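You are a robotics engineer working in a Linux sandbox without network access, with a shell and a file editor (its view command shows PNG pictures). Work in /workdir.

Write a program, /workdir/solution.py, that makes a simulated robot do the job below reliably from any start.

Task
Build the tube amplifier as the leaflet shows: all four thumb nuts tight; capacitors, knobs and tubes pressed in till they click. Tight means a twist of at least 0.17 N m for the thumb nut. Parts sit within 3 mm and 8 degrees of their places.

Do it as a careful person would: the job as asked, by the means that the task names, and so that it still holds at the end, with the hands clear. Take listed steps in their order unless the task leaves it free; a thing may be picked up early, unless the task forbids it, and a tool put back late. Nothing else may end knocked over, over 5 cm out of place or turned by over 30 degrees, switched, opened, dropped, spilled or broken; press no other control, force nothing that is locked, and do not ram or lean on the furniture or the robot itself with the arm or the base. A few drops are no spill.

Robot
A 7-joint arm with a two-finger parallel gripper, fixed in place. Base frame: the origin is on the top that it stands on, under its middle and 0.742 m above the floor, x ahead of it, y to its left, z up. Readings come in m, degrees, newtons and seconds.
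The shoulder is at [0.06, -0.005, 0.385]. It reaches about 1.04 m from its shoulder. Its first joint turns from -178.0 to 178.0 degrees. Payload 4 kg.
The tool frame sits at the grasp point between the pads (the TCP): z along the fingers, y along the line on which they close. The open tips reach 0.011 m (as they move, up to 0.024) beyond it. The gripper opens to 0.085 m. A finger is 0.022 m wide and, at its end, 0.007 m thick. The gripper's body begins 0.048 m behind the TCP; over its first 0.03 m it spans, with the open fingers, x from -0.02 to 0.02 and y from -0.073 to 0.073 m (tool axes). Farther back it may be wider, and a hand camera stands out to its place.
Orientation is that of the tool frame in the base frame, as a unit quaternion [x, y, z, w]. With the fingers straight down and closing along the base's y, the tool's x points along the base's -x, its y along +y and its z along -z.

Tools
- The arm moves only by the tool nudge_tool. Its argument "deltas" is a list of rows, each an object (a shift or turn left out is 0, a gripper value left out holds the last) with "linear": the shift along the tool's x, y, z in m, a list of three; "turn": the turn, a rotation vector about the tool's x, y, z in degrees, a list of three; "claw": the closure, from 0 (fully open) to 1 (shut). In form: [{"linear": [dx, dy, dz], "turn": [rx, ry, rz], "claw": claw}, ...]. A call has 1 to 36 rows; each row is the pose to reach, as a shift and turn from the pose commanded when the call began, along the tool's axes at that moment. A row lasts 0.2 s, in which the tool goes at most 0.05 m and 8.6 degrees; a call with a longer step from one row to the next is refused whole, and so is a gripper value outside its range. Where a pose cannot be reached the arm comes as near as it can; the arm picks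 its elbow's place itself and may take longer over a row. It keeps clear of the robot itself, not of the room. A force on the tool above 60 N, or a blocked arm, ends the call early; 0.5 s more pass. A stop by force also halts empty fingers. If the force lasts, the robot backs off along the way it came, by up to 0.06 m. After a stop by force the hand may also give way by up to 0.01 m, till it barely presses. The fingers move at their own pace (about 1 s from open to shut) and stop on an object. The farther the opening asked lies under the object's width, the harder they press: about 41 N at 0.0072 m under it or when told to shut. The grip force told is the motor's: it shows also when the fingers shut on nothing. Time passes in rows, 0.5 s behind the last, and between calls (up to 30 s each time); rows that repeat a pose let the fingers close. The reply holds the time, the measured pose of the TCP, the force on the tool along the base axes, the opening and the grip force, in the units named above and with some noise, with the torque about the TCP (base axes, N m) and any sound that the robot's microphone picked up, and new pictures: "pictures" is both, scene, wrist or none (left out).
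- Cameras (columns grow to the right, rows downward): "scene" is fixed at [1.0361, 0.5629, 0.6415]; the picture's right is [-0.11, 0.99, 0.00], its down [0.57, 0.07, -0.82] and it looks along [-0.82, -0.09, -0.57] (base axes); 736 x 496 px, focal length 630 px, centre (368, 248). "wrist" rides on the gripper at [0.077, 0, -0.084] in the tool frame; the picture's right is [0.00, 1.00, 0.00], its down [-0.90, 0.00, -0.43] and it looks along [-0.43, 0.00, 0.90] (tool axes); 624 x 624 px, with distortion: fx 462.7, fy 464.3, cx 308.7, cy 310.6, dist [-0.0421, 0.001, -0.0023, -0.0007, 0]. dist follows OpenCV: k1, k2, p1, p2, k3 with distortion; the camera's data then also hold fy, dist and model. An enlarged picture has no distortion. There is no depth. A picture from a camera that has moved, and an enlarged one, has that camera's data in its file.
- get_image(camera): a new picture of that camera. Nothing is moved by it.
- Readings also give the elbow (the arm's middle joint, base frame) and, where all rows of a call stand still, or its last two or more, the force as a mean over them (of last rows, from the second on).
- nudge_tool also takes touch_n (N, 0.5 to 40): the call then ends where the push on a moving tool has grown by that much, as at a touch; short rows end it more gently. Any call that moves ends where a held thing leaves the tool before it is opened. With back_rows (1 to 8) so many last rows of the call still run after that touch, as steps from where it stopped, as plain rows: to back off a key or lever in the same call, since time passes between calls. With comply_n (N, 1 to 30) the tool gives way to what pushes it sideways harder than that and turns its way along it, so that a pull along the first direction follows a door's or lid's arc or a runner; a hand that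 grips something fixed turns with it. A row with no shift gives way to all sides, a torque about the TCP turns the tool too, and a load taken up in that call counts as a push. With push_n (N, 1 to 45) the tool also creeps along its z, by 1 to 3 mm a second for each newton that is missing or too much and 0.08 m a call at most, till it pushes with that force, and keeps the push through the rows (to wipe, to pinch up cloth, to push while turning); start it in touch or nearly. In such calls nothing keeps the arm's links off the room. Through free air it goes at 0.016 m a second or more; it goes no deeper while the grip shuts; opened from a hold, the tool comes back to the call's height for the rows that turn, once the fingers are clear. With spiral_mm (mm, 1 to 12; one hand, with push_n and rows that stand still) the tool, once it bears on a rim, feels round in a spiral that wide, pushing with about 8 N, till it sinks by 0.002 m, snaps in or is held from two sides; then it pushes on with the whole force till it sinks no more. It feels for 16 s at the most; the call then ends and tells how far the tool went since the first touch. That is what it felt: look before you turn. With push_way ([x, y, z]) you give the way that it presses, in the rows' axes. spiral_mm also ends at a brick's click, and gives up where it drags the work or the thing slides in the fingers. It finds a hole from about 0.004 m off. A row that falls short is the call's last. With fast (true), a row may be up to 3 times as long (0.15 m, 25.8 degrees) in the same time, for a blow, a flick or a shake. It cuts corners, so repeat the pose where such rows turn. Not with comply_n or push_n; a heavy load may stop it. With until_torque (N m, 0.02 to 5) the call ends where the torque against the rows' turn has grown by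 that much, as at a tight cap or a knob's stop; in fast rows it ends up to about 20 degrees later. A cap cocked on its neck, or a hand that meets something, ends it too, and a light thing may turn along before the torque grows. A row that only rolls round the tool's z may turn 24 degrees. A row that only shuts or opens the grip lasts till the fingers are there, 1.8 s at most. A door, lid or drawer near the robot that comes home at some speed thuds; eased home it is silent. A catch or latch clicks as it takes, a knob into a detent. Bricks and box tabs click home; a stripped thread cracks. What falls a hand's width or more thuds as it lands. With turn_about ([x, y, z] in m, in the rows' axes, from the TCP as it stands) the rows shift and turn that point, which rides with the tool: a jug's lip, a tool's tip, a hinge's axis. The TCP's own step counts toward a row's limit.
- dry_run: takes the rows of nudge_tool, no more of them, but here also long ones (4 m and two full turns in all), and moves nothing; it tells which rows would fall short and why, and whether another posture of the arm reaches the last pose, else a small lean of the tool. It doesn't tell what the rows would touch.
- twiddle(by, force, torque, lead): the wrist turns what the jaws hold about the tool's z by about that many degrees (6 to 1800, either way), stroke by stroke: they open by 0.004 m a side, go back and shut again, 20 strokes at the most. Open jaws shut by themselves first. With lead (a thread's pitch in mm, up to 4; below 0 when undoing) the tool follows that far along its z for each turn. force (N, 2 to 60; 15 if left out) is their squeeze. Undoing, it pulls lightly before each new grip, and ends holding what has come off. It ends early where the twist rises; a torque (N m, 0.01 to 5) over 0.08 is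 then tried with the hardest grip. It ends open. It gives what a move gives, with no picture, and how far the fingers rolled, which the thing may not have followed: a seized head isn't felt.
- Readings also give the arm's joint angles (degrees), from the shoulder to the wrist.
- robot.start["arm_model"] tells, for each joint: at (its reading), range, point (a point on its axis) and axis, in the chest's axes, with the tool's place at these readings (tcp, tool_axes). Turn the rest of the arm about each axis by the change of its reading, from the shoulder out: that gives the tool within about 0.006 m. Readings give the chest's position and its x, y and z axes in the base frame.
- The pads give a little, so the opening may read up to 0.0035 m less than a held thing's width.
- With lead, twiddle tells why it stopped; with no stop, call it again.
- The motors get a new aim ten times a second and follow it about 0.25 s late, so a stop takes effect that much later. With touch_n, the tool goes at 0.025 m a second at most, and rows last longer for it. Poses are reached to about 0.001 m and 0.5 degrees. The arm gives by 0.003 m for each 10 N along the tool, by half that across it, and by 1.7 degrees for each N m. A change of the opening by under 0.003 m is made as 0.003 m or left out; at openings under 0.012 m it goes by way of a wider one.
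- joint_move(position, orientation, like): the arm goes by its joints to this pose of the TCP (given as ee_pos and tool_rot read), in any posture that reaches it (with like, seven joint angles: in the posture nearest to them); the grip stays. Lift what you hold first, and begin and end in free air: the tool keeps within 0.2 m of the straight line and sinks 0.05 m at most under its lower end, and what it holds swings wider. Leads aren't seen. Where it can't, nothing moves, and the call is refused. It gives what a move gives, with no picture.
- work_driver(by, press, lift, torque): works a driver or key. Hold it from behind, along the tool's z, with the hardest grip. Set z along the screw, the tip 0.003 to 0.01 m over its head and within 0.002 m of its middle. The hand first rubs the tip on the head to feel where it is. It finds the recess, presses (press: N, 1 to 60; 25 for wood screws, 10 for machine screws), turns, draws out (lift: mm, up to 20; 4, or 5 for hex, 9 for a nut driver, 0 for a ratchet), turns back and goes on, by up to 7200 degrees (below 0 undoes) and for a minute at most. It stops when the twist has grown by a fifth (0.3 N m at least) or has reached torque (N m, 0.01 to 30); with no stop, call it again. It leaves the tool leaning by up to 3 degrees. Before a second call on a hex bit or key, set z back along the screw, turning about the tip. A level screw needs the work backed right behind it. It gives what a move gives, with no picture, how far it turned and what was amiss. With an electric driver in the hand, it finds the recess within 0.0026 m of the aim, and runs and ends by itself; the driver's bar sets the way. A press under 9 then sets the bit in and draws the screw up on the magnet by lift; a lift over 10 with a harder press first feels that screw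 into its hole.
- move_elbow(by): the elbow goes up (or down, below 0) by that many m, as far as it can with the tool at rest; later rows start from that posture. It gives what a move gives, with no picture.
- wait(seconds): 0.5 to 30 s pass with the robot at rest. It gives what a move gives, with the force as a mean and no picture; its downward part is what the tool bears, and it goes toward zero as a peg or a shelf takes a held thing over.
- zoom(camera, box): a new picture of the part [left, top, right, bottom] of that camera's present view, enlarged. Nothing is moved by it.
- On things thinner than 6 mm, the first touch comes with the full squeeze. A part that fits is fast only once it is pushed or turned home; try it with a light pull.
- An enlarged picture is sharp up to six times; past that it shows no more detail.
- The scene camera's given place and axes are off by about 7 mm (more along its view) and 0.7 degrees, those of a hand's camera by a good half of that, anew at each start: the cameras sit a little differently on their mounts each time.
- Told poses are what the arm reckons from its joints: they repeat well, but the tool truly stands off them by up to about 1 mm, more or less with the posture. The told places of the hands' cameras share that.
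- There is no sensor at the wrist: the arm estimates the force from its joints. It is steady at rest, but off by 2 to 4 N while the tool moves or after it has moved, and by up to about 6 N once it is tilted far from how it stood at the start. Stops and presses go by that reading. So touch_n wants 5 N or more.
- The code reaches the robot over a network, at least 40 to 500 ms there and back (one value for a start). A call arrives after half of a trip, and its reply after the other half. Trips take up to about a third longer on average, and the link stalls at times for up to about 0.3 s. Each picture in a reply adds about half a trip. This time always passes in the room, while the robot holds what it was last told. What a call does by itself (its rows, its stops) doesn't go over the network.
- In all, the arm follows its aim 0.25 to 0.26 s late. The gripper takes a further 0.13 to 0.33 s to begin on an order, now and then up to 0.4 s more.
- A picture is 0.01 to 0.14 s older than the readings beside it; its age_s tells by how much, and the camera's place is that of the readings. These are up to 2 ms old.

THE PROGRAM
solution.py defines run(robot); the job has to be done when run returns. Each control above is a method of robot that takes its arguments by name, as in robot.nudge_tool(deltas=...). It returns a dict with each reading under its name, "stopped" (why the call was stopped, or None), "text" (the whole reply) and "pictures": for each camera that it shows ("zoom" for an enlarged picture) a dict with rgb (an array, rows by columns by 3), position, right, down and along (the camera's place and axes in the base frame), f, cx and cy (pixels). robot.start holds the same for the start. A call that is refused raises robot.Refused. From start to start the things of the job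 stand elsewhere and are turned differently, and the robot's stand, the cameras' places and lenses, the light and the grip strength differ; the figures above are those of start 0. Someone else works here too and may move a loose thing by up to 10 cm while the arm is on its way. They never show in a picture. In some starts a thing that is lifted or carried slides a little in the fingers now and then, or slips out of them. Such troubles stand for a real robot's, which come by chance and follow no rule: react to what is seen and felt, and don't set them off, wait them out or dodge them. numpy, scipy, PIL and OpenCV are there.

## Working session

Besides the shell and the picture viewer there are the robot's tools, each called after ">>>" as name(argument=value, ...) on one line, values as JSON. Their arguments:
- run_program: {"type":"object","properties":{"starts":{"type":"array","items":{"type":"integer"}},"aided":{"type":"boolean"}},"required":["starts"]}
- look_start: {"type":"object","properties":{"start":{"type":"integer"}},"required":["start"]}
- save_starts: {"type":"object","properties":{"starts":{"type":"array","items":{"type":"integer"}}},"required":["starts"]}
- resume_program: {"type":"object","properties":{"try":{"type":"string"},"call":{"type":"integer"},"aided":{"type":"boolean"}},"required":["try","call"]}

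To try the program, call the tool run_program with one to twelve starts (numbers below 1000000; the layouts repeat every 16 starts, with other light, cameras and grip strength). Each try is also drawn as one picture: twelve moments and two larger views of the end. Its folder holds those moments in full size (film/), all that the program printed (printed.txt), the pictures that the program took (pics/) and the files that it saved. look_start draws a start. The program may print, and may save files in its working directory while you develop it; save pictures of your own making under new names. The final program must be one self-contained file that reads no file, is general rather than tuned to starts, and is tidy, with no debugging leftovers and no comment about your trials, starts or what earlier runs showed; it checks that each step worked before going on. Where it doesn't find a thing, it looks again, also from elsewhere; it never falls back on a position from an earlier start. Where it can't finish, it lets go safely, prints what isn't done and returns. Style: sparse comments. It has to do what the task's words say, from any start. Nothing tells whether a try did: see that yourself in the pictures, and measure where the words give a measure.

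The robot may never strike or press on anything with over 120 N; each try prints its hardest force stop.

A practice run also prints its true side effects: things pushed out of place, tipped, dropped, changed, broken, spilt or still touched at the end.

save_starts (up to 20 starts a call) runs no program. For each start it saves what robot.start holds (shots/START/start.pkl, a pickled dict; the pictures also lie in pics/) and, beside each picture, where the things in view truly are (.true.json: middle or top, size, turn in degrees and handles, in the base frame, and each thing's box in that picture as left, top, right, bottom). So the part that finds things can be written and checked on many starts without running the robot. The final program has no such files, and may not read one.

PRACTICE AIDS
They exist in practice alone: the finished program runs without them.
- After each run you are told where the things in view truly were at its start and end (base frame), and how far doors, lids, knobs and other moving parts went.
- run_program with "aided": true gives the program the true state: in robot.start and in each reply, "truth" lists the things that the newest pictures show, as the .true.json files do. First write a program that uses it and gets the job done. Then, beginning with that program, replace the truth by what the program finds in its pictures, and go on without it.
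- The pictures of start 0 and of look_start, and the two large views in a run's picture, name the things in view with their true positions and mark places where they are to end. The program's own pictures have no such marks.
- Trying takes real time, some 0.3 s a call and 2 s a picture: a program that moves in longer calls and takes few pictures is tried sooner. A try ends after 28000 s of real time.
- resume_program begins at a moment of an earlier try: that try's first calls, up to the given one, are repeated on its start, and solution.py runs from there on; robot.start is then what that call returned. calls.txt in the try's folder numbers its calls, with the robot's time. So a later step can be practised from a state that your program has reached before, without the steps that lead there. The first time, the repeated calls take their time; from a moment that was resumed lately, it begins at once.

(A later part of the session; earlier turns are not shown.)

```bash
cd /workdir; cat src/20*.py src/25*.py src/27*.py
```

```text
# ---------------------------------------------------------------- seeing

class View:
    """One picture. mount corrects the place and the lens that its camera is told to have."""

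    def __init__(self, picture, mount):
        self.rgb = np.asarray(picture["rgb"], np.uint8)
        self.focal = np.array([picture["f"], picture.get("fy", picture["f"])], float)
        self.centre = np.array([picture["cx"], picture["cy"]]) - 0.5
        axes = Rotation.from_matrix(np.array([picture[key] for key in ("right", "down", "along")]).T)
        self.told = pose(1000 * np.array(picture["position"]), axes.as_matrix())
        self.clear = np.ones(self.rgb.shape[:2], np.uint8)
        self.remount(mount)

    def remount(self, mount):
        self.pose = self.told @ mount
        self.eye, self.back = self.pose[:3, 3], inverse(self.pose)

    def pixels(self, local):
        return local[..., :2] / np.maximum(local[..., 2:], 1) * self.focal + self.centre

    def project(self, points):
        return self.pixels(apply(self.back, points))

    def on_plane(self, pixels, height):
        flat = (np.asarray(pixels, float) - self.centre) / self.focal
        ray = flat @ self.pose[:3, :2].T + self.pose[:3, 2]
        return self.eye + ray * (height - self.eye[2]) / ray[..., 2:]

    def scale(self, point):
        """Pixels per mm at that point."""
        return self.focal[0] / max((point - self.eye) @ self.pose[:3, 2], 1)

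    @functools.lru_cache(maxsize=6)
    def soft(self, sigma):
        return cv2.GaussianBlur(self.rgb.astype(np.float32), (0, 0), sigma)

    def shows(self, pixels):
        return sample(self.clear, pixels, cv2.INTER_NEAREST, cv2.BORDER_CONSTANT) > 0

    def cover(self, corners):
        """Marks what lies behind a convex body as not seen."""
        corners = corners[(corners - self.eye) @ self.pose[:3, 2] > 0]
        if len(corners):
            hull = cv2.convexHull(np.clip(self.project(corners), -3e4, 3e4).astype(np.int32))
            cv2.fillConvexPoly(self.clear, hull, 0)

    def without(self, solids):
        view = copy.copy(self)
        view.clear = self.clear.copy()
        for solid in solids:
            view.cover(solid.skin(solid.half[0] / 2))
        view.clear = cv2.erode(view.clear, np.ones((5, 5)))
        return view


def sample(image, pixels, how=cv2.INTER_LINEAR, border=cv2.BORDER_REPLICATE):
    flat = np.asarray(pixels, np.float32).reshape(-1, 2)
    padded = np.zeros((len(flat) // 256 + 1, 256, 2), np.float32)
    padded.reshape(-1, 2)[:len(flat)] = np.clip(flat, -3e4, 3e4)
    values = cv2.remap(image, padded, None, how, borderMode=border)
    return values.reshape(-1, *image.shape[2:])[:len(flat)].reshape(np.shape(pixels)[:-1] + image.shape[2:])


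def edge_offsets(view, pixels, normals, reach):
    """How far along each normal the clearest edge within reach lies, in pixels, and its contrast."""
    sigma = 0.7 if reach < 12 else 1.5
    steps = np.linspace(-1.2, 1.2, 49) * reach
    along = normals[:, ::-1] * [1, -1]
    spots = pixels[:, None] + steps[:, None] * normals[:, None]
    profile = sum(sample(view.soft(sigma), spots + k * sigma * along[:, None]) for k in (-2, 0, 2)) / 3
    step = steps[1] - steps[0]
    slope = norm(ndimage.gaussian_filter1d(profile, max(0.6 / step, 0.7), axis=1, order=1, mode="nearest")) / step
    inner = slope[:, 1:-1]
    peaks = np.where((inner >= slope[:, :-2]) & (inner > slope[:, 2:]), inner, 0)
    best = np.argmax(np.sqrt(peaks) * np.exp(-0.7 * (steps[1:-1] / reach) ** 2), axis=1)
    rows = np.arange(len(best))
    before, top, after = slope[rows, best], slope[rows, best + 1], slope[rows, best + 2]
    between = np.clip(0.5 * (before - after) / np.minimum(before - 2 * top + after, -1e-6), -0.5, 0.5)
    return steps[best + 1] + between * step, peaks[rows, best]


def seen_outline(view, shape, T, others=()):
    """The points of the shape's outline, with their tangents, that the view shows if it stands at T."""
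    points, tangents = shape.outline(apply(inverse(T), view.eye))
    world = apply(T, points)
    keep = view.shows(view.project(world))
    keep[keep] = ~hidden(world[keep], view.eye, placed(shape.opaque, T) + list(others))
    return points[keep], tangents[keep]


def fit_edges(sights, spread, reaches):
    """Finds the numbers x that lay outlines on the pictures' edges.

    A sight is (view, points, tangents, locate), where locate(x) takes the points to the camera's frame.
    spread is how far x may be from zero, reaches how far to look for an edge (mm) in each round.
    Returns x and the share of the points that lie on an edge.
    """
    spread = np.maximum(spread, 1e-4)
    x = np.zeros(len(spread))
    sights = [sight for sight in sights if len(sight[1])]
    if not sights:
        return x, 0.0
    for reach in reaches:
        slopes, misses, contrasts, widths = [], [], [], []
        for view, points, tangents, locate in sights:
            local = apply(locate(x), points)
            pixels = view.pixels(local)
            normals = unit(view.pixels(apply(locate(x), points + 0.1 * tangents)) - pixels)[:, ::-1] * [1, -1]
            width = max(reach * view.focal[0] / np.median(local[:, 2]), 2.0)
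            miss, contrast = edge_offsets(view, pixels, normals, width)
            moved = [view.pixels(apply(locate(x + 0.01 * e), points)) for e in np.eye(len(x))]
            slopes.append(np.sum((moved - pixels) * normals, axis=-1).T / 0.01)
            misses.append(miss)
            contrasts.append(contrast)
            widths.append(np.full(len(miss), width))
        J, miss, contrast, width = map(np.concatenate, (slopes, misses, contrasts, widths))
        trust = contrast ** 2 / (contrast ** 2 + 9) / (0.5 * width) ** 2
        change = 0 * x
        for tight in (1, 0.6, 0.4, 0.25, 0.2, 0.2):
            weight = trust / (1 + ((miss - J @ change) / (tight * width)) ** 2) ** 2
            change = np.linalg.solve(J.T * weight @ J + np.diag(spread ** -2), J.T @ (weight * miss) - x / spread ** 2)
        x = x + change
    return x, np.mean((np.abs(miss - J @ change) < 0.4 * width) & (contrast > 1.5))


def nudged(T, x, axes=np.eye(3)):
    """T shifted by x[:3] and turned about its own origin by x[3:], both along the given axes."""
    return pose(T[:3, 3] + axes @ x[:3], rot(axes @ x[3:6]) @ T[:3, :3])


def fit_pose(views, shape, T, spread, reaches, others=(), axes=np.eye(3)):
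    """Refines the pose of a shape; returns it with the share of its outline that was found."""
    sights = [(view, *seen_outline(view, shape, T, others),
               lambda x, back=view.back: back @ nudged(T, x, axes)) for view in views]
    x, share = fit_edges(sights, spread, reaches)
    return nudged(T, x, axes), share


def search_pose(views, shape, T, spread, starts, others, axes=np.eye(3)):
    """The best fit from T or, where that is poor, from T nudged by each of the starts; and how good it is."""
    fits = []
    for start in [np.zeros(6), *starts]:
        fit, _ = fit_pose(views, shape, nudged(T, np.asarray(start), axes), spread, [2.5, 1.5], others, axes)
        fit, rough = fit_pose(views, shape, fit, spread, [1.5], others, axes)
        fit, fine = fit_pose(views, shape, fit, spread, [1, 0.7, 0.4], others, axes)
        fits.append((fit, (rough + fine) / 2))
        if rough + fine > 1.68:
            break
    return max(fits, key=lambda one: one[1] - 0.01 * norm(apply(one[0], shape.skin) - apply(T, shape.skin)).mean())


# ---------------------------------------------------------------- finding

def tones(rgb):
    """Redness, blueness and lightness, as logarithms."""
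    red, green, blue = np.moveaxis(np.log(np.asarray(rgb, np.float32) + 8), -1, 0)
    return red - green, blue - green, (red + green + blue) / 3


def blue_sheet(view):
    """The larger blue patches, each filled out to its convex hull."""
    red, blue, _ = tones(view.soft(1.5))
    bluish = (blue - red > 0.12) & (blue > -0.1) & (view.clear > 0)
    mask = (bluish & (red < 0.5 * np.percentile(np.r_[red[bluish], -1], 30))).astype(np.uint8)
    filled = np.zeros(mask.shape, np.float32)
    for contour in cv2.findContours(cv2.morphologyEx(mask, cv2.MORPH_OPEN, np.ones((3, 3))),
                                    cv2.RETR_EXTERNAL, cv2.CHAIN_APPROX_SIMPLE)[0]:
        if cv2.contourArea(contour) > 400:
            cv2.fillConvexPoly(filled, cv2.convexHull(contour), 1)
    return filled


class Palette:
    """Judges colours against those of the mat and the table, so that the light does not matter."""

    def __init__(self, views, mat):
        colours = []
        for points in (grid(400, 150, 10), grid(400, 60, 10) + [0, -240, TABLE_TOP]):
            spots = [view.project(apply(mat, points)) for view in views]
            seen = [sample(view.rgb, pixels[view.shows(pixels)]) for view, pixels in zip(views, spots)]
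            colours.append(np.transpose(tones(np.concatenate(seen))))
        coolness = colours[0] @ [-1, 1, 0]
        self.mat, self.table = np.median(colours[0][coolness > 0.15], axis=0), np.median(colours[1], axis=0)

    def likeness(self, shape, rgb):
        """How well colours suit that thing, from 0 to 1."""
        red, blue, light = tones(rgb)
        (mat_red, mat_blue, mat_light), (wood_red, wood_blue, wood_light) = self.mat, self.table
        cool = (blue - red - wood_blue + wood_red) / (mat_blue - mat_red - wood_blue + wood_red)
        yellow = max(wood_blue, mat_blue - 0.55) - blue
        margins = {
            TABLE: lambda: (blue - wood_blue + 0.45,),
            BOARD: lambda: (mat_blue - blue - 0.25, mat_red - red + 0.15),
            PLINTH: lambda: (0.2 - cool, red - wood_red + 0.08, wood_light - light - 0.33),
            PLATE: lambda: (cool - 0.17, 0.8 - cool, red - mat_red - 0.12, wood_red - red + 0.05),
            CAPACITOR: lambda: (blue - mat_blue - 0.27, cool - 1.25),
            SPACER: lambda: (yellow - 0.45, 0.5 * yellow - red + wood_red),
            NUT: lambda: (mat_light - light - 0.55, cool + 0.4, 1.15 - cool),
            KNOB: lambda: (2 * (cool - 0.13), 0.75 - cool, light - mat_light - 0.25),
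            TUBE: lambda: (red - wood_red + 0.08, wood_light - light - 0.7,
                           red - wood_red + 0.2 * (blue - wood_blue) + 0.05),
        }[shape]()
        return np.clip(0.5 + 5 * np.min(margins, axis=0), 0, 1).astype(np.float32)


def grid(half_x, half_y, step):
    x, y = np.meshgrid(*(np.arange(-(half // step), half // step + 1) * step for half in (half_x, half_y)))
    return np.stack([x, y, 0 * x], -1)


def find_rectangle(views, masks, size, frame, half, within=(), blank=0.0):
    """The level rectangle near the frame that the views' masks fill best: its pose and the share filled.

    blank is how much a part of it that no view shows counts against it.
    """
    step = size[1] / 45
    points = apply(frame, grid(half, half, step))
    seen = np.array([view.shows(view.project(points)) for view in views])
    votes = np.array([sample(mask, view.project(points)) for view, mask in zip(views, masks)])
    mask = (votes * seen).sum(0) > 0.55 * seen.sum(0)
    for solid in within:
        mask &= solid.distance(points) < 0
    layers = np.dstack([mask, ~mask & seen.any(0)]).astype(np.float32)
    middle = len(mask) // 2
    inner = np.round(np.array(size) / step / 2 - 0.5).astype(int) * 2 + 1
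    found = []
    for angle in range(-90, 90, 2):
        level = cv2.warpAffine(layers, cv2.getRotationMatrix2D((middle, middle), angle, 1), mask.shape)
        inside, whole = (cv2.boxFilter(level, -1, tuple(box.tolist()), normalize=False, borderType=cv2.BORDER_CONSTANT)
                         for box in (inner, inner + 10))
        score = inside @ [blank + 1, blank - 1] + (whole - inside) @ [-1, 0.3]
        row, column = np.unravel_index(score.argmax(), score.shape)
        found.append((score.max(), angle, column - middle, row - middle, inside[row, column, 0] / inner.prod()))
    _, angle, x, y, share = max(found)
    return frame @ turned(angle * Z) @ pose([x * step, y * step, 0]), share


def tilt_rectangle(views, masks, size, T):
    """The pose near T, at any height and tilt, at which a rectangle best bounds what the views' masks mark."""
    edge, _, out = border(0, 0, *size, 0, 12)
    masks = [cv2.GaussianBlur(mask, (0, 0), 3) for mask in masks]
    draw = np.random.default_rng(0).multivariate_normal
    middle, spread = np.zeros(6), np.diag([20, 20, 30, 18, 18, 15]) ** 2
    for reach in np.geomspace(20, 4, 14):
        x = draw(middle, spread, 1500)
        turns = np.swapaxes(rot(x[:, 3:]) @ T[:3, :3], 1, 2)
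        inner, outer = (T[:3, 3] + x[:, None, :3] + (edge + way * out) @ turns for way in (-reach, reach))
        scores = sum((sample(mask, view.project(inner)) - sample(mask, view.project(outer)))
                     * view.shows(view.project(outer)) for view, mask in zip(views, masks))
        best = x[np.argsort(-scores.sum(1))[:120]]
        middle, spread = best.mean(0), 1.5 * np.cov(best.T)
    return nudged(T, middle)


class Patch:
    """A square of a view round a point, with its edges' directions as doubled angles."""

    def __init__(self, view, point, half, density):
        self.view, self.half = view, half
        self.pitch, self.middle = view.scale(point) / density, view.project(point)
        pixels = self.middle + self.pitch * grid(half, half, 1)[..., :2]
        self.rgb = sample(view.soft(max(round(self.pitch) / 2, 0.7)), pixels)
        logs = np.log(self.rgb + 12)
        field = np.sum((cv2.Scharr(logs, -1, 1, 0) + 1j * cv2.Scharr(logs, -1, 0, 1)) ** 2, axis=-1) / 32 ** 2
        field /= np.abs(field) + 0.5 * ndimage.maximum_filter(np.abs(field), 5) + 0.025 ** 2
        self.field = (1.5 * field * ndimage.minimum_filter(view.shows(pixels), 3)).astype(np.complex64)

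    def cells(self, points):
        return (self.view.project(points) - self.middle) / self.pitch + self.half

    def trace(self, T, points, tangents):
        """The cells of an outline, and the factors that make matching edges count as 1."""
        start, end = self.cells(apply(T, points)), self.cells(apply(T, points + 0.1 * tangents))
        return start, (-(unit(end - start) @ [1, -1j]) ** 2).astype(np.complex64)


def likely_axes(shape):
    tilts, step = ((0, 62, 77, 92, 107), 7) if shape is TUBE else ((0, 17, 30, 42, 58, 74, 90), 12)
    return np.array([rot(side * Z) @ rot(tilt * Y) @ Z for tilt in tilts
                     for side in np.linspace(0, 360, int(360 / step * np.sin(np.radians(tilt))) + 1, endpoint=False)])


def guess_poses(views, palette, shape, point, radius, levels):
    """Poses on one of the levels, with the part's core near the point, each after how well it suits the views."""
    density = 0.75 if shape is TUBE else 1.0
    axes = likely_axes(shape)
    spots = grid(radius, radius, 1 / density).reshape(-1, 3)
    spots = spots[norm(spots) <= radius] + point * [1, 1, 0] + np.multiply.outer(levels, Z)[:, None]
    offsets = shape.depth(axes)[:, None] * Z - shape.core * axes * [1, 1, 0]
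    scores = np.zeros((len(axes), *spots.shape[:2]))
    margin = int(1.2 * density * np.hypot(shape.radius, shape.half - shape.core)) + 2
    half = int(density * (radius + 20))
    for view in views:
        patch = Patch(view, point, half + margin, density)
        windows = np.lib.stride_tricks.sliding_window_view(patch.field, (2 * half + 1,) * 2)
        colour = cv2.GaussianBlur(palette.likeness(shape, patch.rgb), (0, 0), 3)[margin:-margin, margin:-margin]
        for score, axis, offset in zip(scores, axes, offsets):
            T = pose(spots.mean((0, 1)) + offset, rot(swing(Z, axis)))
            cells, factors = patch.trace(T, *shape.outline(apply(inverse(T), view.eye), 2 / density))
            cells = cells - patch.cells(apply(T, shape.core * Z))
            column, row = np.clip(cells + margin + 0.5, 0, 2 * margin).astype(int).T
            match = np.tensordot(factors, windows[row, column], 1).real / len(cells) + 0.2 * colour
            score += sample(match, patch.cells(spots + offset + shape.core * axis) - margin, border=cv2.BORDER_CONSTANT)
    scores = scores.reshape(len(axes), -1)
    return zip(scores.max(1), pose(spots.reshape(-1, 3)[scores.argmax(1)] + offsets, rot(swing(Z, axes))))


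def agreement(views, palette, shape, T, others=()):
    """How well edges and colour bear out a part at T, from 0 to about 1."""
    edges, colours, whole = [], [], 0
    for view in views:
        whole += len(shape.outline(apply(inverse(T), view.eye))[0])
        patch = Patch(view, T[:3, 3], int(4 * max(shape.half, shape.radius)), min(view.scale(T[:3, 3]), 2))
        cells, factors = patch.trace(T, *seen_outline(view, shape, T, others))
        edges += list((factors * (sample(np.dstack([patch.field.real, patch.field.imag]), cells) @ [1, 1j])).real)
        inside = np.concatenate([rim(0, 0, 0.8 * shape.radius, shape.core + z)[0] for z in (-3, 3)])
        colours.append(palette.likeness(shape, sample(patch.rgb, patch.cells(apply(T, inside)))).mean())
    coloured = min(0.3 + (4 if shape is TUBE else 2) * np.mean(colours), 1)
    return coloured * np.sum(edges) / max(len(edges) + 10, 0.75 * whole)


def match_part(views, palette, shape, point, radius, levels, others, hints):
    """The best pose of a part near the point or one of the hints, after how well it agrees with the views."""
    guesses = [guess for tier in np.unique((levels - levels.min()) // 14) for guess in
               guess_poses(views, palette, shape, point, radius, levels[(levels - levels.min()) // 14 == tier])]
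    starts, found = [], []
    for _, T in sorted(guesses, key=lambda guess: -guess[0])[:30]:
        slants = [angle_between(T[:3, 2], start[:3, 2]) for start in starts]
        if len(starts) < 4 and all(20 < slant < (181 if shape is TUBE else 160) for slant in slants) or T[2, 2] == 1:
            starts.append(T)
    for T in starts + hints:
        upright = T[2, 2] > 0.999
        for reaches in ([2, 1.5], [1, 0.8]):
            T, _ = fit_pose(views, shape, T, [2, 2, 1, *[0 if upright else 5] * 3], reaches, others)
        found.append((agreement(views, palette, shape, T, others) + 0.03 * upright, T))
    return max(found, key=lambda one: one[0])
```

```bash
cd /workdir; cat src/30*.py src/33*.py src/45*.py
```

```text
# ---------------------------------------------------------------- moving and looking

class Thing:
    def __init__(self, shape, T):
        self.shape, self.T = shape, T
        self.fitted, self.failed, self.rest = shape is PLINTH, [], None

    @property
    def solids(self):
        return placed(self.shape.solids, self.T)


class Bench:
    """What is known of the workbench, and the arm's ways over it."""

    def __init__(self, robot):
        self.robot, self.arm = robot, Arm(robot)
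        self.held, self.grip = None, None
        self.forget()

    def forget(self):
        self.mount, self.mat, self.palette = None, None, None
        self.things = []
        self.unknown = [block(0, 0, 3000, 3000, -100, 90)]

    def obstacles(self, *without):
        solids = STAND + ([] if self.mat is None else placed([TABLE, *MAT.solids, *FITTINGS], self.mat))
        return solids + [solid for thing in self.things if thing not in (self.held, *without) for solid in thing.solids]

    def loose(self, shape):
        return [thing for thing in self.things if thing.shape is shape and not thing.fitted]

    def missing(self, shape):
        return COUNTS[shape] - sum(thing.shape is shape for thing in self.things)

    def on_plinth(self, thing):
        plinth = self.things[0].solids[0]
        return plinth.distance(apply(thing.T, thing.shape.skin) * [1, 1, 0] + plinth.T[2, 3] * Z).min() < 0

    def built(self):
        return [thing for thing in self.things if thing.fitted]

    def tops(self):
        """The solids of the big parts that a small part can lie on."""
        return [solid for thing in self.things if thing is not self.held and thing.shape not in COUNTS
                for solid in thing.solids if solid.half[0] > 11]

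    def ground(self, points):
        """The height of the highest flat top under each point."""
        heights = np.full(np.shape(points)[:-1], self.mat[2, 3] + TABLE_TOP)
        for top in placed([*MAT.solids, HOLDER], self.mat) + self.tops():
            over = top.distance(points * [1, 1, 0] + top.T[2, 3] * Z) < 0
            heights = np.where(over, np.maximum(heights, top.T[2, 3] + top.half[2]), heights)
        return heights

    def levels(self, point, radius):
        return np.unique(self.ground(point + grid(radius, radius, 8)).round(2))

    def body(self, gap=None):
        """The hand and what it holds, as spheres."""
        spheres = hand_spheres(self.arm.gap if gap is None else gap)
        if self.held:
            spheres = np.concatenate([spheres, as_spheres(apply(self.grip, self.held.shape.skin))])
        return spheres

    def routes(self, goal, gap):
        """Ways to goal, as the poses to rise to and to sink from, whose first and last legs are free."""
        arm, solids = self.arm, self.obstacles() + self.unknown

        def tops(T, body, height, shifts):
            for top in (arm.raised(T, height, sideways) for sideways in shifts):
                room = clearance(np.array([T, *arm.line(T, top, 8)]), body, solids, 12)
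                if room.min() >= room[0] - 1:
                    yield top

        for shifts, height in itertools.product(((0,), (70, -70, 160, -160)), (120, 170, 230, 320, 420)):
            pairs = zip(tops(arm.aim, self.body(), height, shifts), tops(goal, self.body(gap), height, shifts))
            yield from itertools.islice(pairs, 1)

    def travel(self, goal, gap=None, beyond=None):
        """Goes to goal through free air, into a posture from which the arm can go on to beyond."""
        arm, solids = self.arm, self.obstacles() + self.unknown
        if norm((arm.aim - arm.pose)[:3, 3]) > 2.5:
            arm.aim = arm.pose
        beyond = goal if beyond is None else beyond
        body, ideal = np.concatenate([self.body(), self.body(gap)]), arm.posture(beyond)

        def path(*stops):
            return np.concatenate([arm.line(a, b, 12, 4) for a, b in zip(stops, stops[1:])])

        def usable(q):
            low, high = np.minimum(PASSING_SPAN[0], q[0] - 3), np.maximum(PASSING_SPAN[1], q[0] + 3)
            return np.all((q > low) & (q < high)) and arm.keeps_clear(q, solids)

        for rise, sink in self.routes(goal, gap):
            if clearance(path(rise, sink), body, solids, 15).min() >= 15:
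                q = arm.track(arm.joints, path(arm.aim, rise, sink, goal, beyond))
                if usable(q) and strain(q[-1]) < min(strain(ideal) + 1, 100):
                    self.foreseen = q[-1]  #D
                    return self.glide([rise, sink, goal], gap)
        for rise, sink in self.routes(goal, gap):
            up, down = arm.track(arm.joints, path(arm.aim, rise)), arm.track(ideal, path(beyond, goal, sink))
            if usable(up) and usable(down) and (postures := self.joint_way(up[-1], down[-1], body, solids)):
                print('  JOINTS', len(postures), ideal.round(), end=' ')  #D
                self.glide([rise])
                with contextlib.suppress(self.robot.Refused):
                    for q in postures:
                        if arm.by_joints(sink if q is postures[-1] else arm.links(q)[0], q):
                            raise Trouble("the arm was stopped on its way")
                    return self.glide([sink, sink, goal], gap)
                print('REFUSED')  #D
        R.note('noway', goal=goal, gap=gap, beyond=beyond); save(self, f'noway{R.n}')  #D
        raise Trouble("there is no free way")

    def joint_way(self, start, goal, body, solids):
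        """Postures by which the joints get from start to goal, if need be with the arm drawn up midway."""
        detours = itertools.product((0, -25, 25), (-15, -30, -45), [0], (0, -25, -50), [0], [0], [0])
        for middle in [[], *([(start + goal) / 2 + detour] for detour in sorted(detours, key=norm))]:
            legs = list(zip([start, *middle], [*middle, goal]))
            postures = np.concatenate([np.linspace(a, b, 40) for a, b in legs])
            swept = np.array([self.arm.links(q)[0] for q in postures])
            if (all(strain(q) < 100 for q in middle) and self.arm.keeps_clear(postures, solids)
                    and clearance(swept, body, solids, 35).min() >= 35):
                return [q for a, b in legs for q in np.linspace(a, b, int(np.abs(b - a)[:6].max() / 80) + 2)[1:]]
        return []

    def glide(self, stops, gap=None):
        """Runs straight from stop to stop; the fingers move between the first two."""
        arm, poses, gaps = self.arm, [], []
        for k, (a, b) in enumerate(zip([arm.aim, *stops], stops)):
            leg = [] if np.allclose(a, b) else [a] * bool(poses) + list(arm.line(a, b))
            if k == 1 and gap is not None and abs(gap - arm.gap) > 2:
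                leg += [b] * int(3 + abs(gap - arm.gap) / 17 - len(leg))
            poses += leg
            gaps += [gap if k else None] * len(leg)
        stopped = arm.follow(poses + poses[-1:], gaps)
        if stopped:
            raise Trouble(f"the arm stopped on its way ({stopped})")

    def viewpoints(self, point, distance, wanted, wide, without):
        """Tool poses from which the camera sees the point from about the wanted side, the best first."""
        arm, solids = self.arm, self.obstacles() + self.unknown
        screens = [solid for solid in self.obstacles(*without) if solid.distance(point) > 1]
        leans = [0 * X] + [lean * rot(side * Z) @ X for lean in (10, 20, 32, 45) for side in range(0, 360, 45)]
        sides = rot(swing(Z, wanted)) @ rot(leans)
        eyes = point + distance * sides[:, :, 2]
        covered = np.array([hidden(np.r_[[point], rim(*point[:2], 16, point[2] + 5, count=8)[0]], eye, screens)
                            for eye in eyes])
        slants = [(0, 0), (6, 0)] if wide else itertools.product((-3, 9, 20), (-16, 0, 16))
        rays = rot([[up, across, 0] for up, across in slants])
        aims = (rot(np.arange(0, 360, 20)[:, None, None] * Z) @ DOWN @ np.swapaxes(rays, 1, 2)).reshape(-1, 3, 3)
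        poses = pose(eyes, sides @ aims[:, None]) @ inverse(LENS)
        q = arm.posture(poses)
        cost = (norm(leans) / 6 + 100 * covered[:, 0] + 15 * covered.mean(1) + norm(q - arm.joints) / 80
                + 1.5 * strain(q) + angle_between(poses[..., :3, 2], -Z) / 60)
        poses = poses[cost < 100][np.argsort(cost[cost < 100])]
        for first in range(0, len(poses), 40):
            some = poses[first:first + 40]
            yield from some[clearance(some, self.body(None if self.held else OPEN), solids) > 18]

    def picture(self, point=None, half=None):
        """A picture from the hand's camera: all that it sees, or half mm round a point."""
        size = np.array(self.robot.start["pictures"]["wrist"]["rgb"].shape[1::-1])
        mount = np.eye(4) if self.mount is None else self.mount
        low, span = np.zeros(2), size
        if half:
            whole = View(self.robot.start["pictures"]["wrist"], mount)
            local = apply(inverse(self.arm.pose @ LENS @ mount), point)
            span = np.clip(2 * half * whole.focal[0] / local[2], size / 6, size)
            low = np.clip(whole.pixels(local) - span / 2, 0, size - span)
        box = np.round(np.r_[low, low + span]).astype(int).tolist()
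        view = View(self.robot.zoom(camera="wrist", box=box)["pictures"]["zoom"], mount)
        view.tool = view.told @ inverse(LENS)
        view.blinds = placed(hand_blinds(self.arm.gap), view.tool)
        for solid in view.blinds:
            view.cover(solid.corners(10 if self.mount is None else 1))
        return view

    def look(self, point, distance, wanted=Z, half=None, without=()):
        for goal in itertools.islice(self.viewpoints(point, distance, wanted, half is None, without), 0, 30, 10):
            try:
                self.travel(goal, None if self.held else OPEN)
                return self.picture(point, half)
            except Trouble as trouble:  #D
                print('look', trouble)  #D
            except Trouble:
                continue
        raise Trouble("no place to look from")


SURE = {CAPACITOR: 0.5, NUT: 0.6, KNOB: 0.6, TUBE: 0.47, SPACER: 0.6}


def blobs(bench, views, shape, atop):
    """Where to look for a part: at its rack, then at the clearest patches of its colour, with atop on big parts too."""
    points = apply(bench.mat, grid(590, 375, 2) - 58 * Y)
    ground = bench.ground(points)
    points[..., 2] = ground + min(shape.half, 12)
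    votes, count = np.zeros((2, *points.shape[:2]), np.float32)
    screens = STAND[:3] + placed(SCREENS, bench.mat) + [
        solid for thing in bench.things for solid in thing.solids if solid.half[0] < 50 or not atop]
    narrow, long = (2 * int(size) + 1 for size in (shape.radius / 4, 7 + shape.half / 2))
    hole = 7 if shape is CAPACITOR else 1
    for view in views:
        view = view.without(screens)
        pixels = view.project(points)
        looks = [bench.palette.likeness(like, view.soft(1)) for like in ((TUBE, PLATE) if shape is TUBE else (shape,))]
        vote = sample(np.max(looks, axis=0), pixels) * view.shows(pixels)
        if shape is SPACER:
            wooden = sample(bench.palette.likeness(TABLE, view.soft(1)), pixels)
            vote = np.minimum(vote, 1 - wooden * (np.abs(ground - bench.mat[2, 3]) > 1))
        votes += cv2.morphologyEx(vote, cv2.MORPH_CLOSE, np.ones((hole, hole)))
        count += view.shows(pixels)
    share = np.minimum(votes / (count + 0.3), 1)
    share -= np.max([cv2.morphologyEx(share, cv2.MORPH_OPEN, np.ones(line)) for line in ((1, long), (long, 1))], axis=0)
    blobs.map = np.dstack([share, share, count == 0])  #D
    share = cv2.morphologyEx(share, cv2.MORPH_OPEN, np.ones((narrow, narrow)))
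    strength = cv2.GaussianBlur(share, (0, 0), (shape.radius + shape.half) / 8)
    peaks = (strength == ndimage.maximum_filter(strength, 9)) & (strength > 0.06)
    found = list(points[peaks][np.argsort(-strength[peaks])])
    racks = {TUBE: [(x, y, 20) for x, y in HOLES], SPACER: [(x, y, 12) for x, y in PEGS]}
    return [apply(bench.mat, spot) for spot in racks.get(shape, [])] + found[:bench.missing(shape) + 10]


def perches(bench):
    """Points over the narrow tops of the big parts, where a part that fell does not stand out by its colour."""
    points = np.concatenate([apply(top.T, (grid(*top.half[:2] - 8, 15) + top.half[2] * Z).reshape(-1, 3))
                             for top in bench.tops() if top.half[0] < 50])
    return points[points[:, 2] > bench.ground(points) - 1] + 8 * Z


def match_near(bench, views, shape, point, radius, without=()):
    others = [solid for solid in bench.obstacles(*without) if solid.distance(point) < 250]
    showing = [view for view in views if view.shows(view.project(point + grid(8, 8, 8))).all()
               and not hidden(point[None] + 8 * Z, view.eye, others)[0]]
    if not showing:
        return 0.0, None
    showing.sort(key=lambda view: norm(view.eye - point))
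    levels = bench.levels(point, radius + shape.half + 10)
    if shape is TUBE and placed([HOLDER], bench.mat)[0].distance(point) < 40:
        levels = np.r_[levels, bench.mat[2, 3] + 2.7]
    hints = [thing.T for thing in without if abs(thing.T[2, 2]) < 0.98]
    return match_part(showing[:3], bench.palette, shape, point, radius, levels, others, hints)


def match_slab(bench, views, shape, point, half, without=(), tilted=False, hints=()):
    """The pose of a big part whose foot is about level with the point, and how well the views bear it out."""
    slab, screens = shape.solids[0], placed(SCREENS, bench.mat)
    top, size = (slab.T[2, 3] + slab.half[2]) * Z, 2 * slab.half[:2]
    masks = [bench.palette.likeness(shape, view.soft(1.5)) for view in views]
    others = [] if bench.unknown else bench.obstacles(*without)
    spread = [8, 8, 12 * (bench.mount is None or tilted), 5 * tilted, 5 * tilted, 3]

    def refined(start):
        T, share = fit_pose(views, shape, start, spread, [7, 5, 3, 2, 1.5], others)
        face = apply(T, top + grid(*slab.half[:2] - 4, 6).reshape(-1, 3))
        coloured = [np.mean(sample(mask, view.project(face)) * view.shows(view.project(face))
                            * ~hidden(face, view.eye, others + placed(shape.solids, T)))
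                    for view, mask in zip(views, masks)]
        match_slab.seen = max(coloured, default=0)  #D
        return T, share * min(3 * max(coloured, default=0), 1)

    fits = [(pose(point), 0.0), *map(refined, hints)]
    for _ in range(3):
        if not views or max(share for _, share in fits) > 0.72:
            break
        left = [view.without(screens) for view in views]
        T, _ = find_rectangle(left, masks, size, pose(point + top, bench.mat[:3, :3]), half,
                              placed([OVER_TABLE], bench.mat), 0.6 * tilted)
        T = (tilt_rectangle(left, masks, size, T) if tilted else T) @ pose(-top)
        fits += [refined(T @ turned(angle * Z)) for angle in (0, 180)[:1 if shape is PLINTH else 2]]
        screens += placed([slab], T)
    return max(fits, key=lambda fit: fit[1])


def close_views(bench, point, half, sides, without=(), distance=250):
    """Enlarged views of a point, from those of the sides that the camera gets to."""
    views, sides = [], list(sides)
    while sides:
        eye = (bench.arm.pose @ LENS)[:3, 3]
        side = sides.pop(int(np.argmin(angle_between(np.array(sides), eye - point))))
        with contextlib.suppress(Trouble):
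            views.append(bench.look(point, distance, side, half, without))
    return views


def flanks(bench, point):
    across = np.cross(Z, unit((point - bench.arm.shoulder) * [1, 1, 0]))
    return [Z + 0.45 * across, Z - 0.45 * across]


def taken(bench, T):
    return any(solid.distance(T[:3, 3]) < 3 for thing in bench.things for solid in thing.solids)


def add_parts(bench, views, shape, atop=False):
    """Adds the parts of this kind that the views show to the known things; doubtful ones get a close look."""
    radius, sure, doubtful = 12 - shape.core, SURE[shape], []
    for point in blobs(bench, views, shape, atop) + list(perches(bench)) * atop:
        if bench.missing(shape):
            score, T = match_near(bench, views, shape, point, radius)
            if score > sure and not taken(bench, T):
                print('S', shape.name, round(score, 2), where(bench, T))  #D
                bench.things.append(Thing(shape, T))
            elif score > 0.45 * sure:
                doubtful.append((score, T))
    for score, T in sorted(doubtful, key=lambda one: -one[0]):
        if bench.missing(shape) and not taken(bench, T):
            print('S?', shape.name, round(score, 2), end=' ')  #D
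            close = close_views(bench, T[:3, 3], 60, flanks(bench, T[:3, 3]))
            score, T = match_near(bench, close, shape, apply(T, shape.core * Z), radius)
            if score > 0.7 * sure and not taken(bench, T):
                bench.things.append(Thing(shape, T))
            print(round(score, 2), T is not None and where(bench, T))  #D


# ---------------------------------------------------------------- surveying

def find_mat(bench):
    views = [View(bench.robot.start["pictures"]["scene"], np.eye(4))]
    for bearing in (45, 20, 65, 0):
        spot = bench.arm.shoulder * [1, 1, 0] + rot(bearing * Z) @ X * 520
        for _ in range(3):
            views.append(bench.look(spot, 640))
            T, share = find_rectangle(views, map(blue_sheet, views), (840, 320), pose([300, 300, 4]), 900)
            if share < 0.4:
                break
            if norm(T[:3, 3] - spot) < 50 and share > 0.75:
                bench.mat = T if T[:3, 1] @ (T[:3, 3] - bench.arm.shoulder) > 0 else T @ turned(180 * Z)
                bench.palette = Palette(views[1:], bench.mat)
                return
            spot = T[:3, 3]
    raise Trouble("the mat is not to be seen")


def fit_mount(views, T, mount, reaches, fingers):
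    """Refines the camera's mount and the board's pose together; with the open fingers in view, the lens too."""
    def changed(x):
        lens = np.eye(3) + np.array([[x[12], 0, x[13]], [0, x[12], x[14]], [0, 0, 0]]) / 100
        return nudged(mount, x[6:]) @ pose(rotation=lens)

    points, tangents = pad_edges(OPEN)
    sights = []
    for view in views:
        view.remount(mount)
        sights.append((view, *seen_outline(view, BOARD, T),
                       lambda x, told=view.told: inverse(told @ changed(x)) @ nudged(T, x)))
        if fingers:
            sights.append((view, points, tangents, lambda x: inverse(LENS @ changed(x))))
    x, share = fit_edges(sights, [9, 9, 0 if fingers else 9, 0, 0, 3, 9, 9, 9, 1, 1, 1] + [0.3 * fingers] * 3, reaches)
    for view in views:
        view.remount(changed(x))
    return nudged(T, x), changed(x), share


def match_fingers(views, mount, distance=280):
    """Of the mounts that see the same at that distance, the one that lays the pads' edges best on the pictures."""
    shifts = np.array(list(itertools.product(*[np.arange(-4, 4.1, 0.4)] * 2, np.arange(-6, 6.1, 0.6))))
    zooms = np.eye(3) - shifts[:, 2, None, None] / distance * np.diag(Z)
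    mounts = mount @ pose(shifts, rot(np.degrees(np.cross(shifts, Z) / distance)) @ zooms)
    back, sides = inverse(LENS @ mounts), []
    for point, tangent in zip(*pad_edges(OPEN)):
        start, end = (views[0].pixels(back[:, :3] @ np.r_[p, 1]) for p in (point, point + tangent))
        across = unit(end - start)[:, ::-1] * [1, -1]
        sides.append(np.float32([start + across, start - across]))
    scores = sum(np.sqrt(norm(np.subtract(*sample(view.soft(1), pair)))) for view in views for pair in sides)
    return mounts[scores.argmax()]


def refine_mount(views, T, mount):
    T, mount, _ = fit_mount(views, T, match_fingers(views, mount), [1.5, 1, 0.7], True)
    return fit_mount(views, T, mount, [0.7, 0.5], True)


def calibrate(bench, turn):
    """Finds how the hand's camera truly sits, from views of the board; returns the board's pose and the views."""
    for spot in ((-230, 40), (0, 0), (250, 0), (-100, -220), (200, -220)):
        views = [bench.look(apply(bench.mat, [*spot, 0]), 420)]
        T, share = match_slab(bench, views, BOARD, bench.mat[:3, 3], 600)
        if share > 0.7:
            break
    seen = [T[:3, 3]]
    for lean, side, distance in ((0, 0, 240), (28, -110, 300), (25, -10, 270), (20, 60, 300), (25, 180, 260)):
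        views.append(bench.look(T[:3, 3], distance, bench.mat[:3, :3] @ rot((side + turn) * Z) @ rot(lean * Y) @ Z))
        T, share = match_slab(bench, views[-1:], BOARD, T[:3, 3], 240)
        if share < 0.7:
            raise Trouble("the board is not to be seen")
        seen.append(T[:3, 3])
    slopes = np.concatenate([np.c_[np.eye(3), -view.told[:3, :3]] for view in views])
    x = np.linalg.lstsq(slopes, np.concatenate(seen), rcond=None)[0]
    T, mount = pose(x[:3], T[:3, :3]), pose(x[3:])
    for reaches in ([5, 4, 3], [2, 1.5, 1]):
        T, mount, share = fit_mount(views, T, mount, reaches, False)
    if share < 0.7:
        raise Trouble("the views of the board do not agree")
    bench.mount = mount
    return T, views


def feel_height(bench):
    """Touches a free spot with the finger tips; returns how much higher it is than it looked."""
    arm, spot = bench.arm, free_spots(bench, 1)[0]
    tool = pose(spot + tip_reach(0) * Z, rot(heading(arm.shoulder - spot) * Z) @ DOWN)
    bench.travel(shifted(tool, 35 * Z), 0)
    touched = (arm.follow(arm.line(arm.aim, shifted(tool, 7 * Z), 5), touch_n=8)
               or arm.follow(arm.line(arm.aim, shifted(tool, -10 * Z), 0.7), touch_n=6))
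    rise = arm.pose[2, 3] - tool[2, 3]
    print('touch', round(rise, 1))  #D
    arm.follow(arm.line(arm.aim, shifted(tool, 45 * Z), 15))
    if not touched or abs(rise) > 7:
        raise Trouble("the bench is not where it looked to be")
    return rise


def overview(bench):
    views = []
    for x, y in ((-270, 40), (-200, -200), (30, -250), (300, -250), (380, -30), (340, 200), (90, 110), (-90, 110),
                 (60, -80)):
        with contextlib.suppress(Trouble):
            views.append(bench.look(apply(bench.mat, [x, y, 0]), 400))
    return views


def find_things(bench, views):
    bench.mat, _ = find_rectangle(views, map(blue_sheet, views), (840, 320), bench.mat, 520)
    bench.mat, _ = fit_pose(views, MAT, bench.mat, [9, 9, 0, 0, 0, 2], [14, 10, 6, 4, 2])
    bench.palette = Palette(views, bench.mat)
    for shape in (PLINTH, BOARD, PLATE):
        T, share = match_slab(bench, views, shape, bench.mat[:3, 3], 580)
        print('S', shape.name, round(share, 2), where(bench, T))  #D
        if share < 0.4:
            raise Trouble(f"the {shape.name} is not to be seen")
        bench.things.append(Thing(shape, T))
    for shape in COUNTS:
        add_parts(bench, views, shape)
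    bench.unknown = []


def survey(bench, attempt):
    """Finds the mat, the camera's mount, the height of the bench and all things on it."""
    bench.forget()
    bench.arm.leave_mast()
    find_mat(bench)
    board, board_views = calibrate(bench, 25 * attempt)
    bench.mat[2, 3] = board[2, 3]
    views = overview(bench)
    for reaches in ([6, 4, 3], [2, 1.5, 1]):
        board, bench.mount, _ = fit_mount(board_views + views, board, bench.mount, reaches, False)
    board, bench.mount, _ = refine_mount(board_views + views, board, bench.mount)
    bench.mat[2, 3] = board[2, 3]
    find_things(bench, views)
    rise = feel_height(bench) * Z
    _, bench.mount, share = refine_mount(board_views + views, shifted(board, rise), bench.mount @ pose(-rise))
    print('mount', bench.mount[:3, 3], share)  #D
    bench.mat = shifted(bench.mat, rise)
    for thing in bench.things:
        thing.T, _ = fit_pose(views, thing.shape, shifted(thing.T, rise), [2, 2, 0, 0, 0, 1], [3, 2],
                              bench.obstacles(thing))
```

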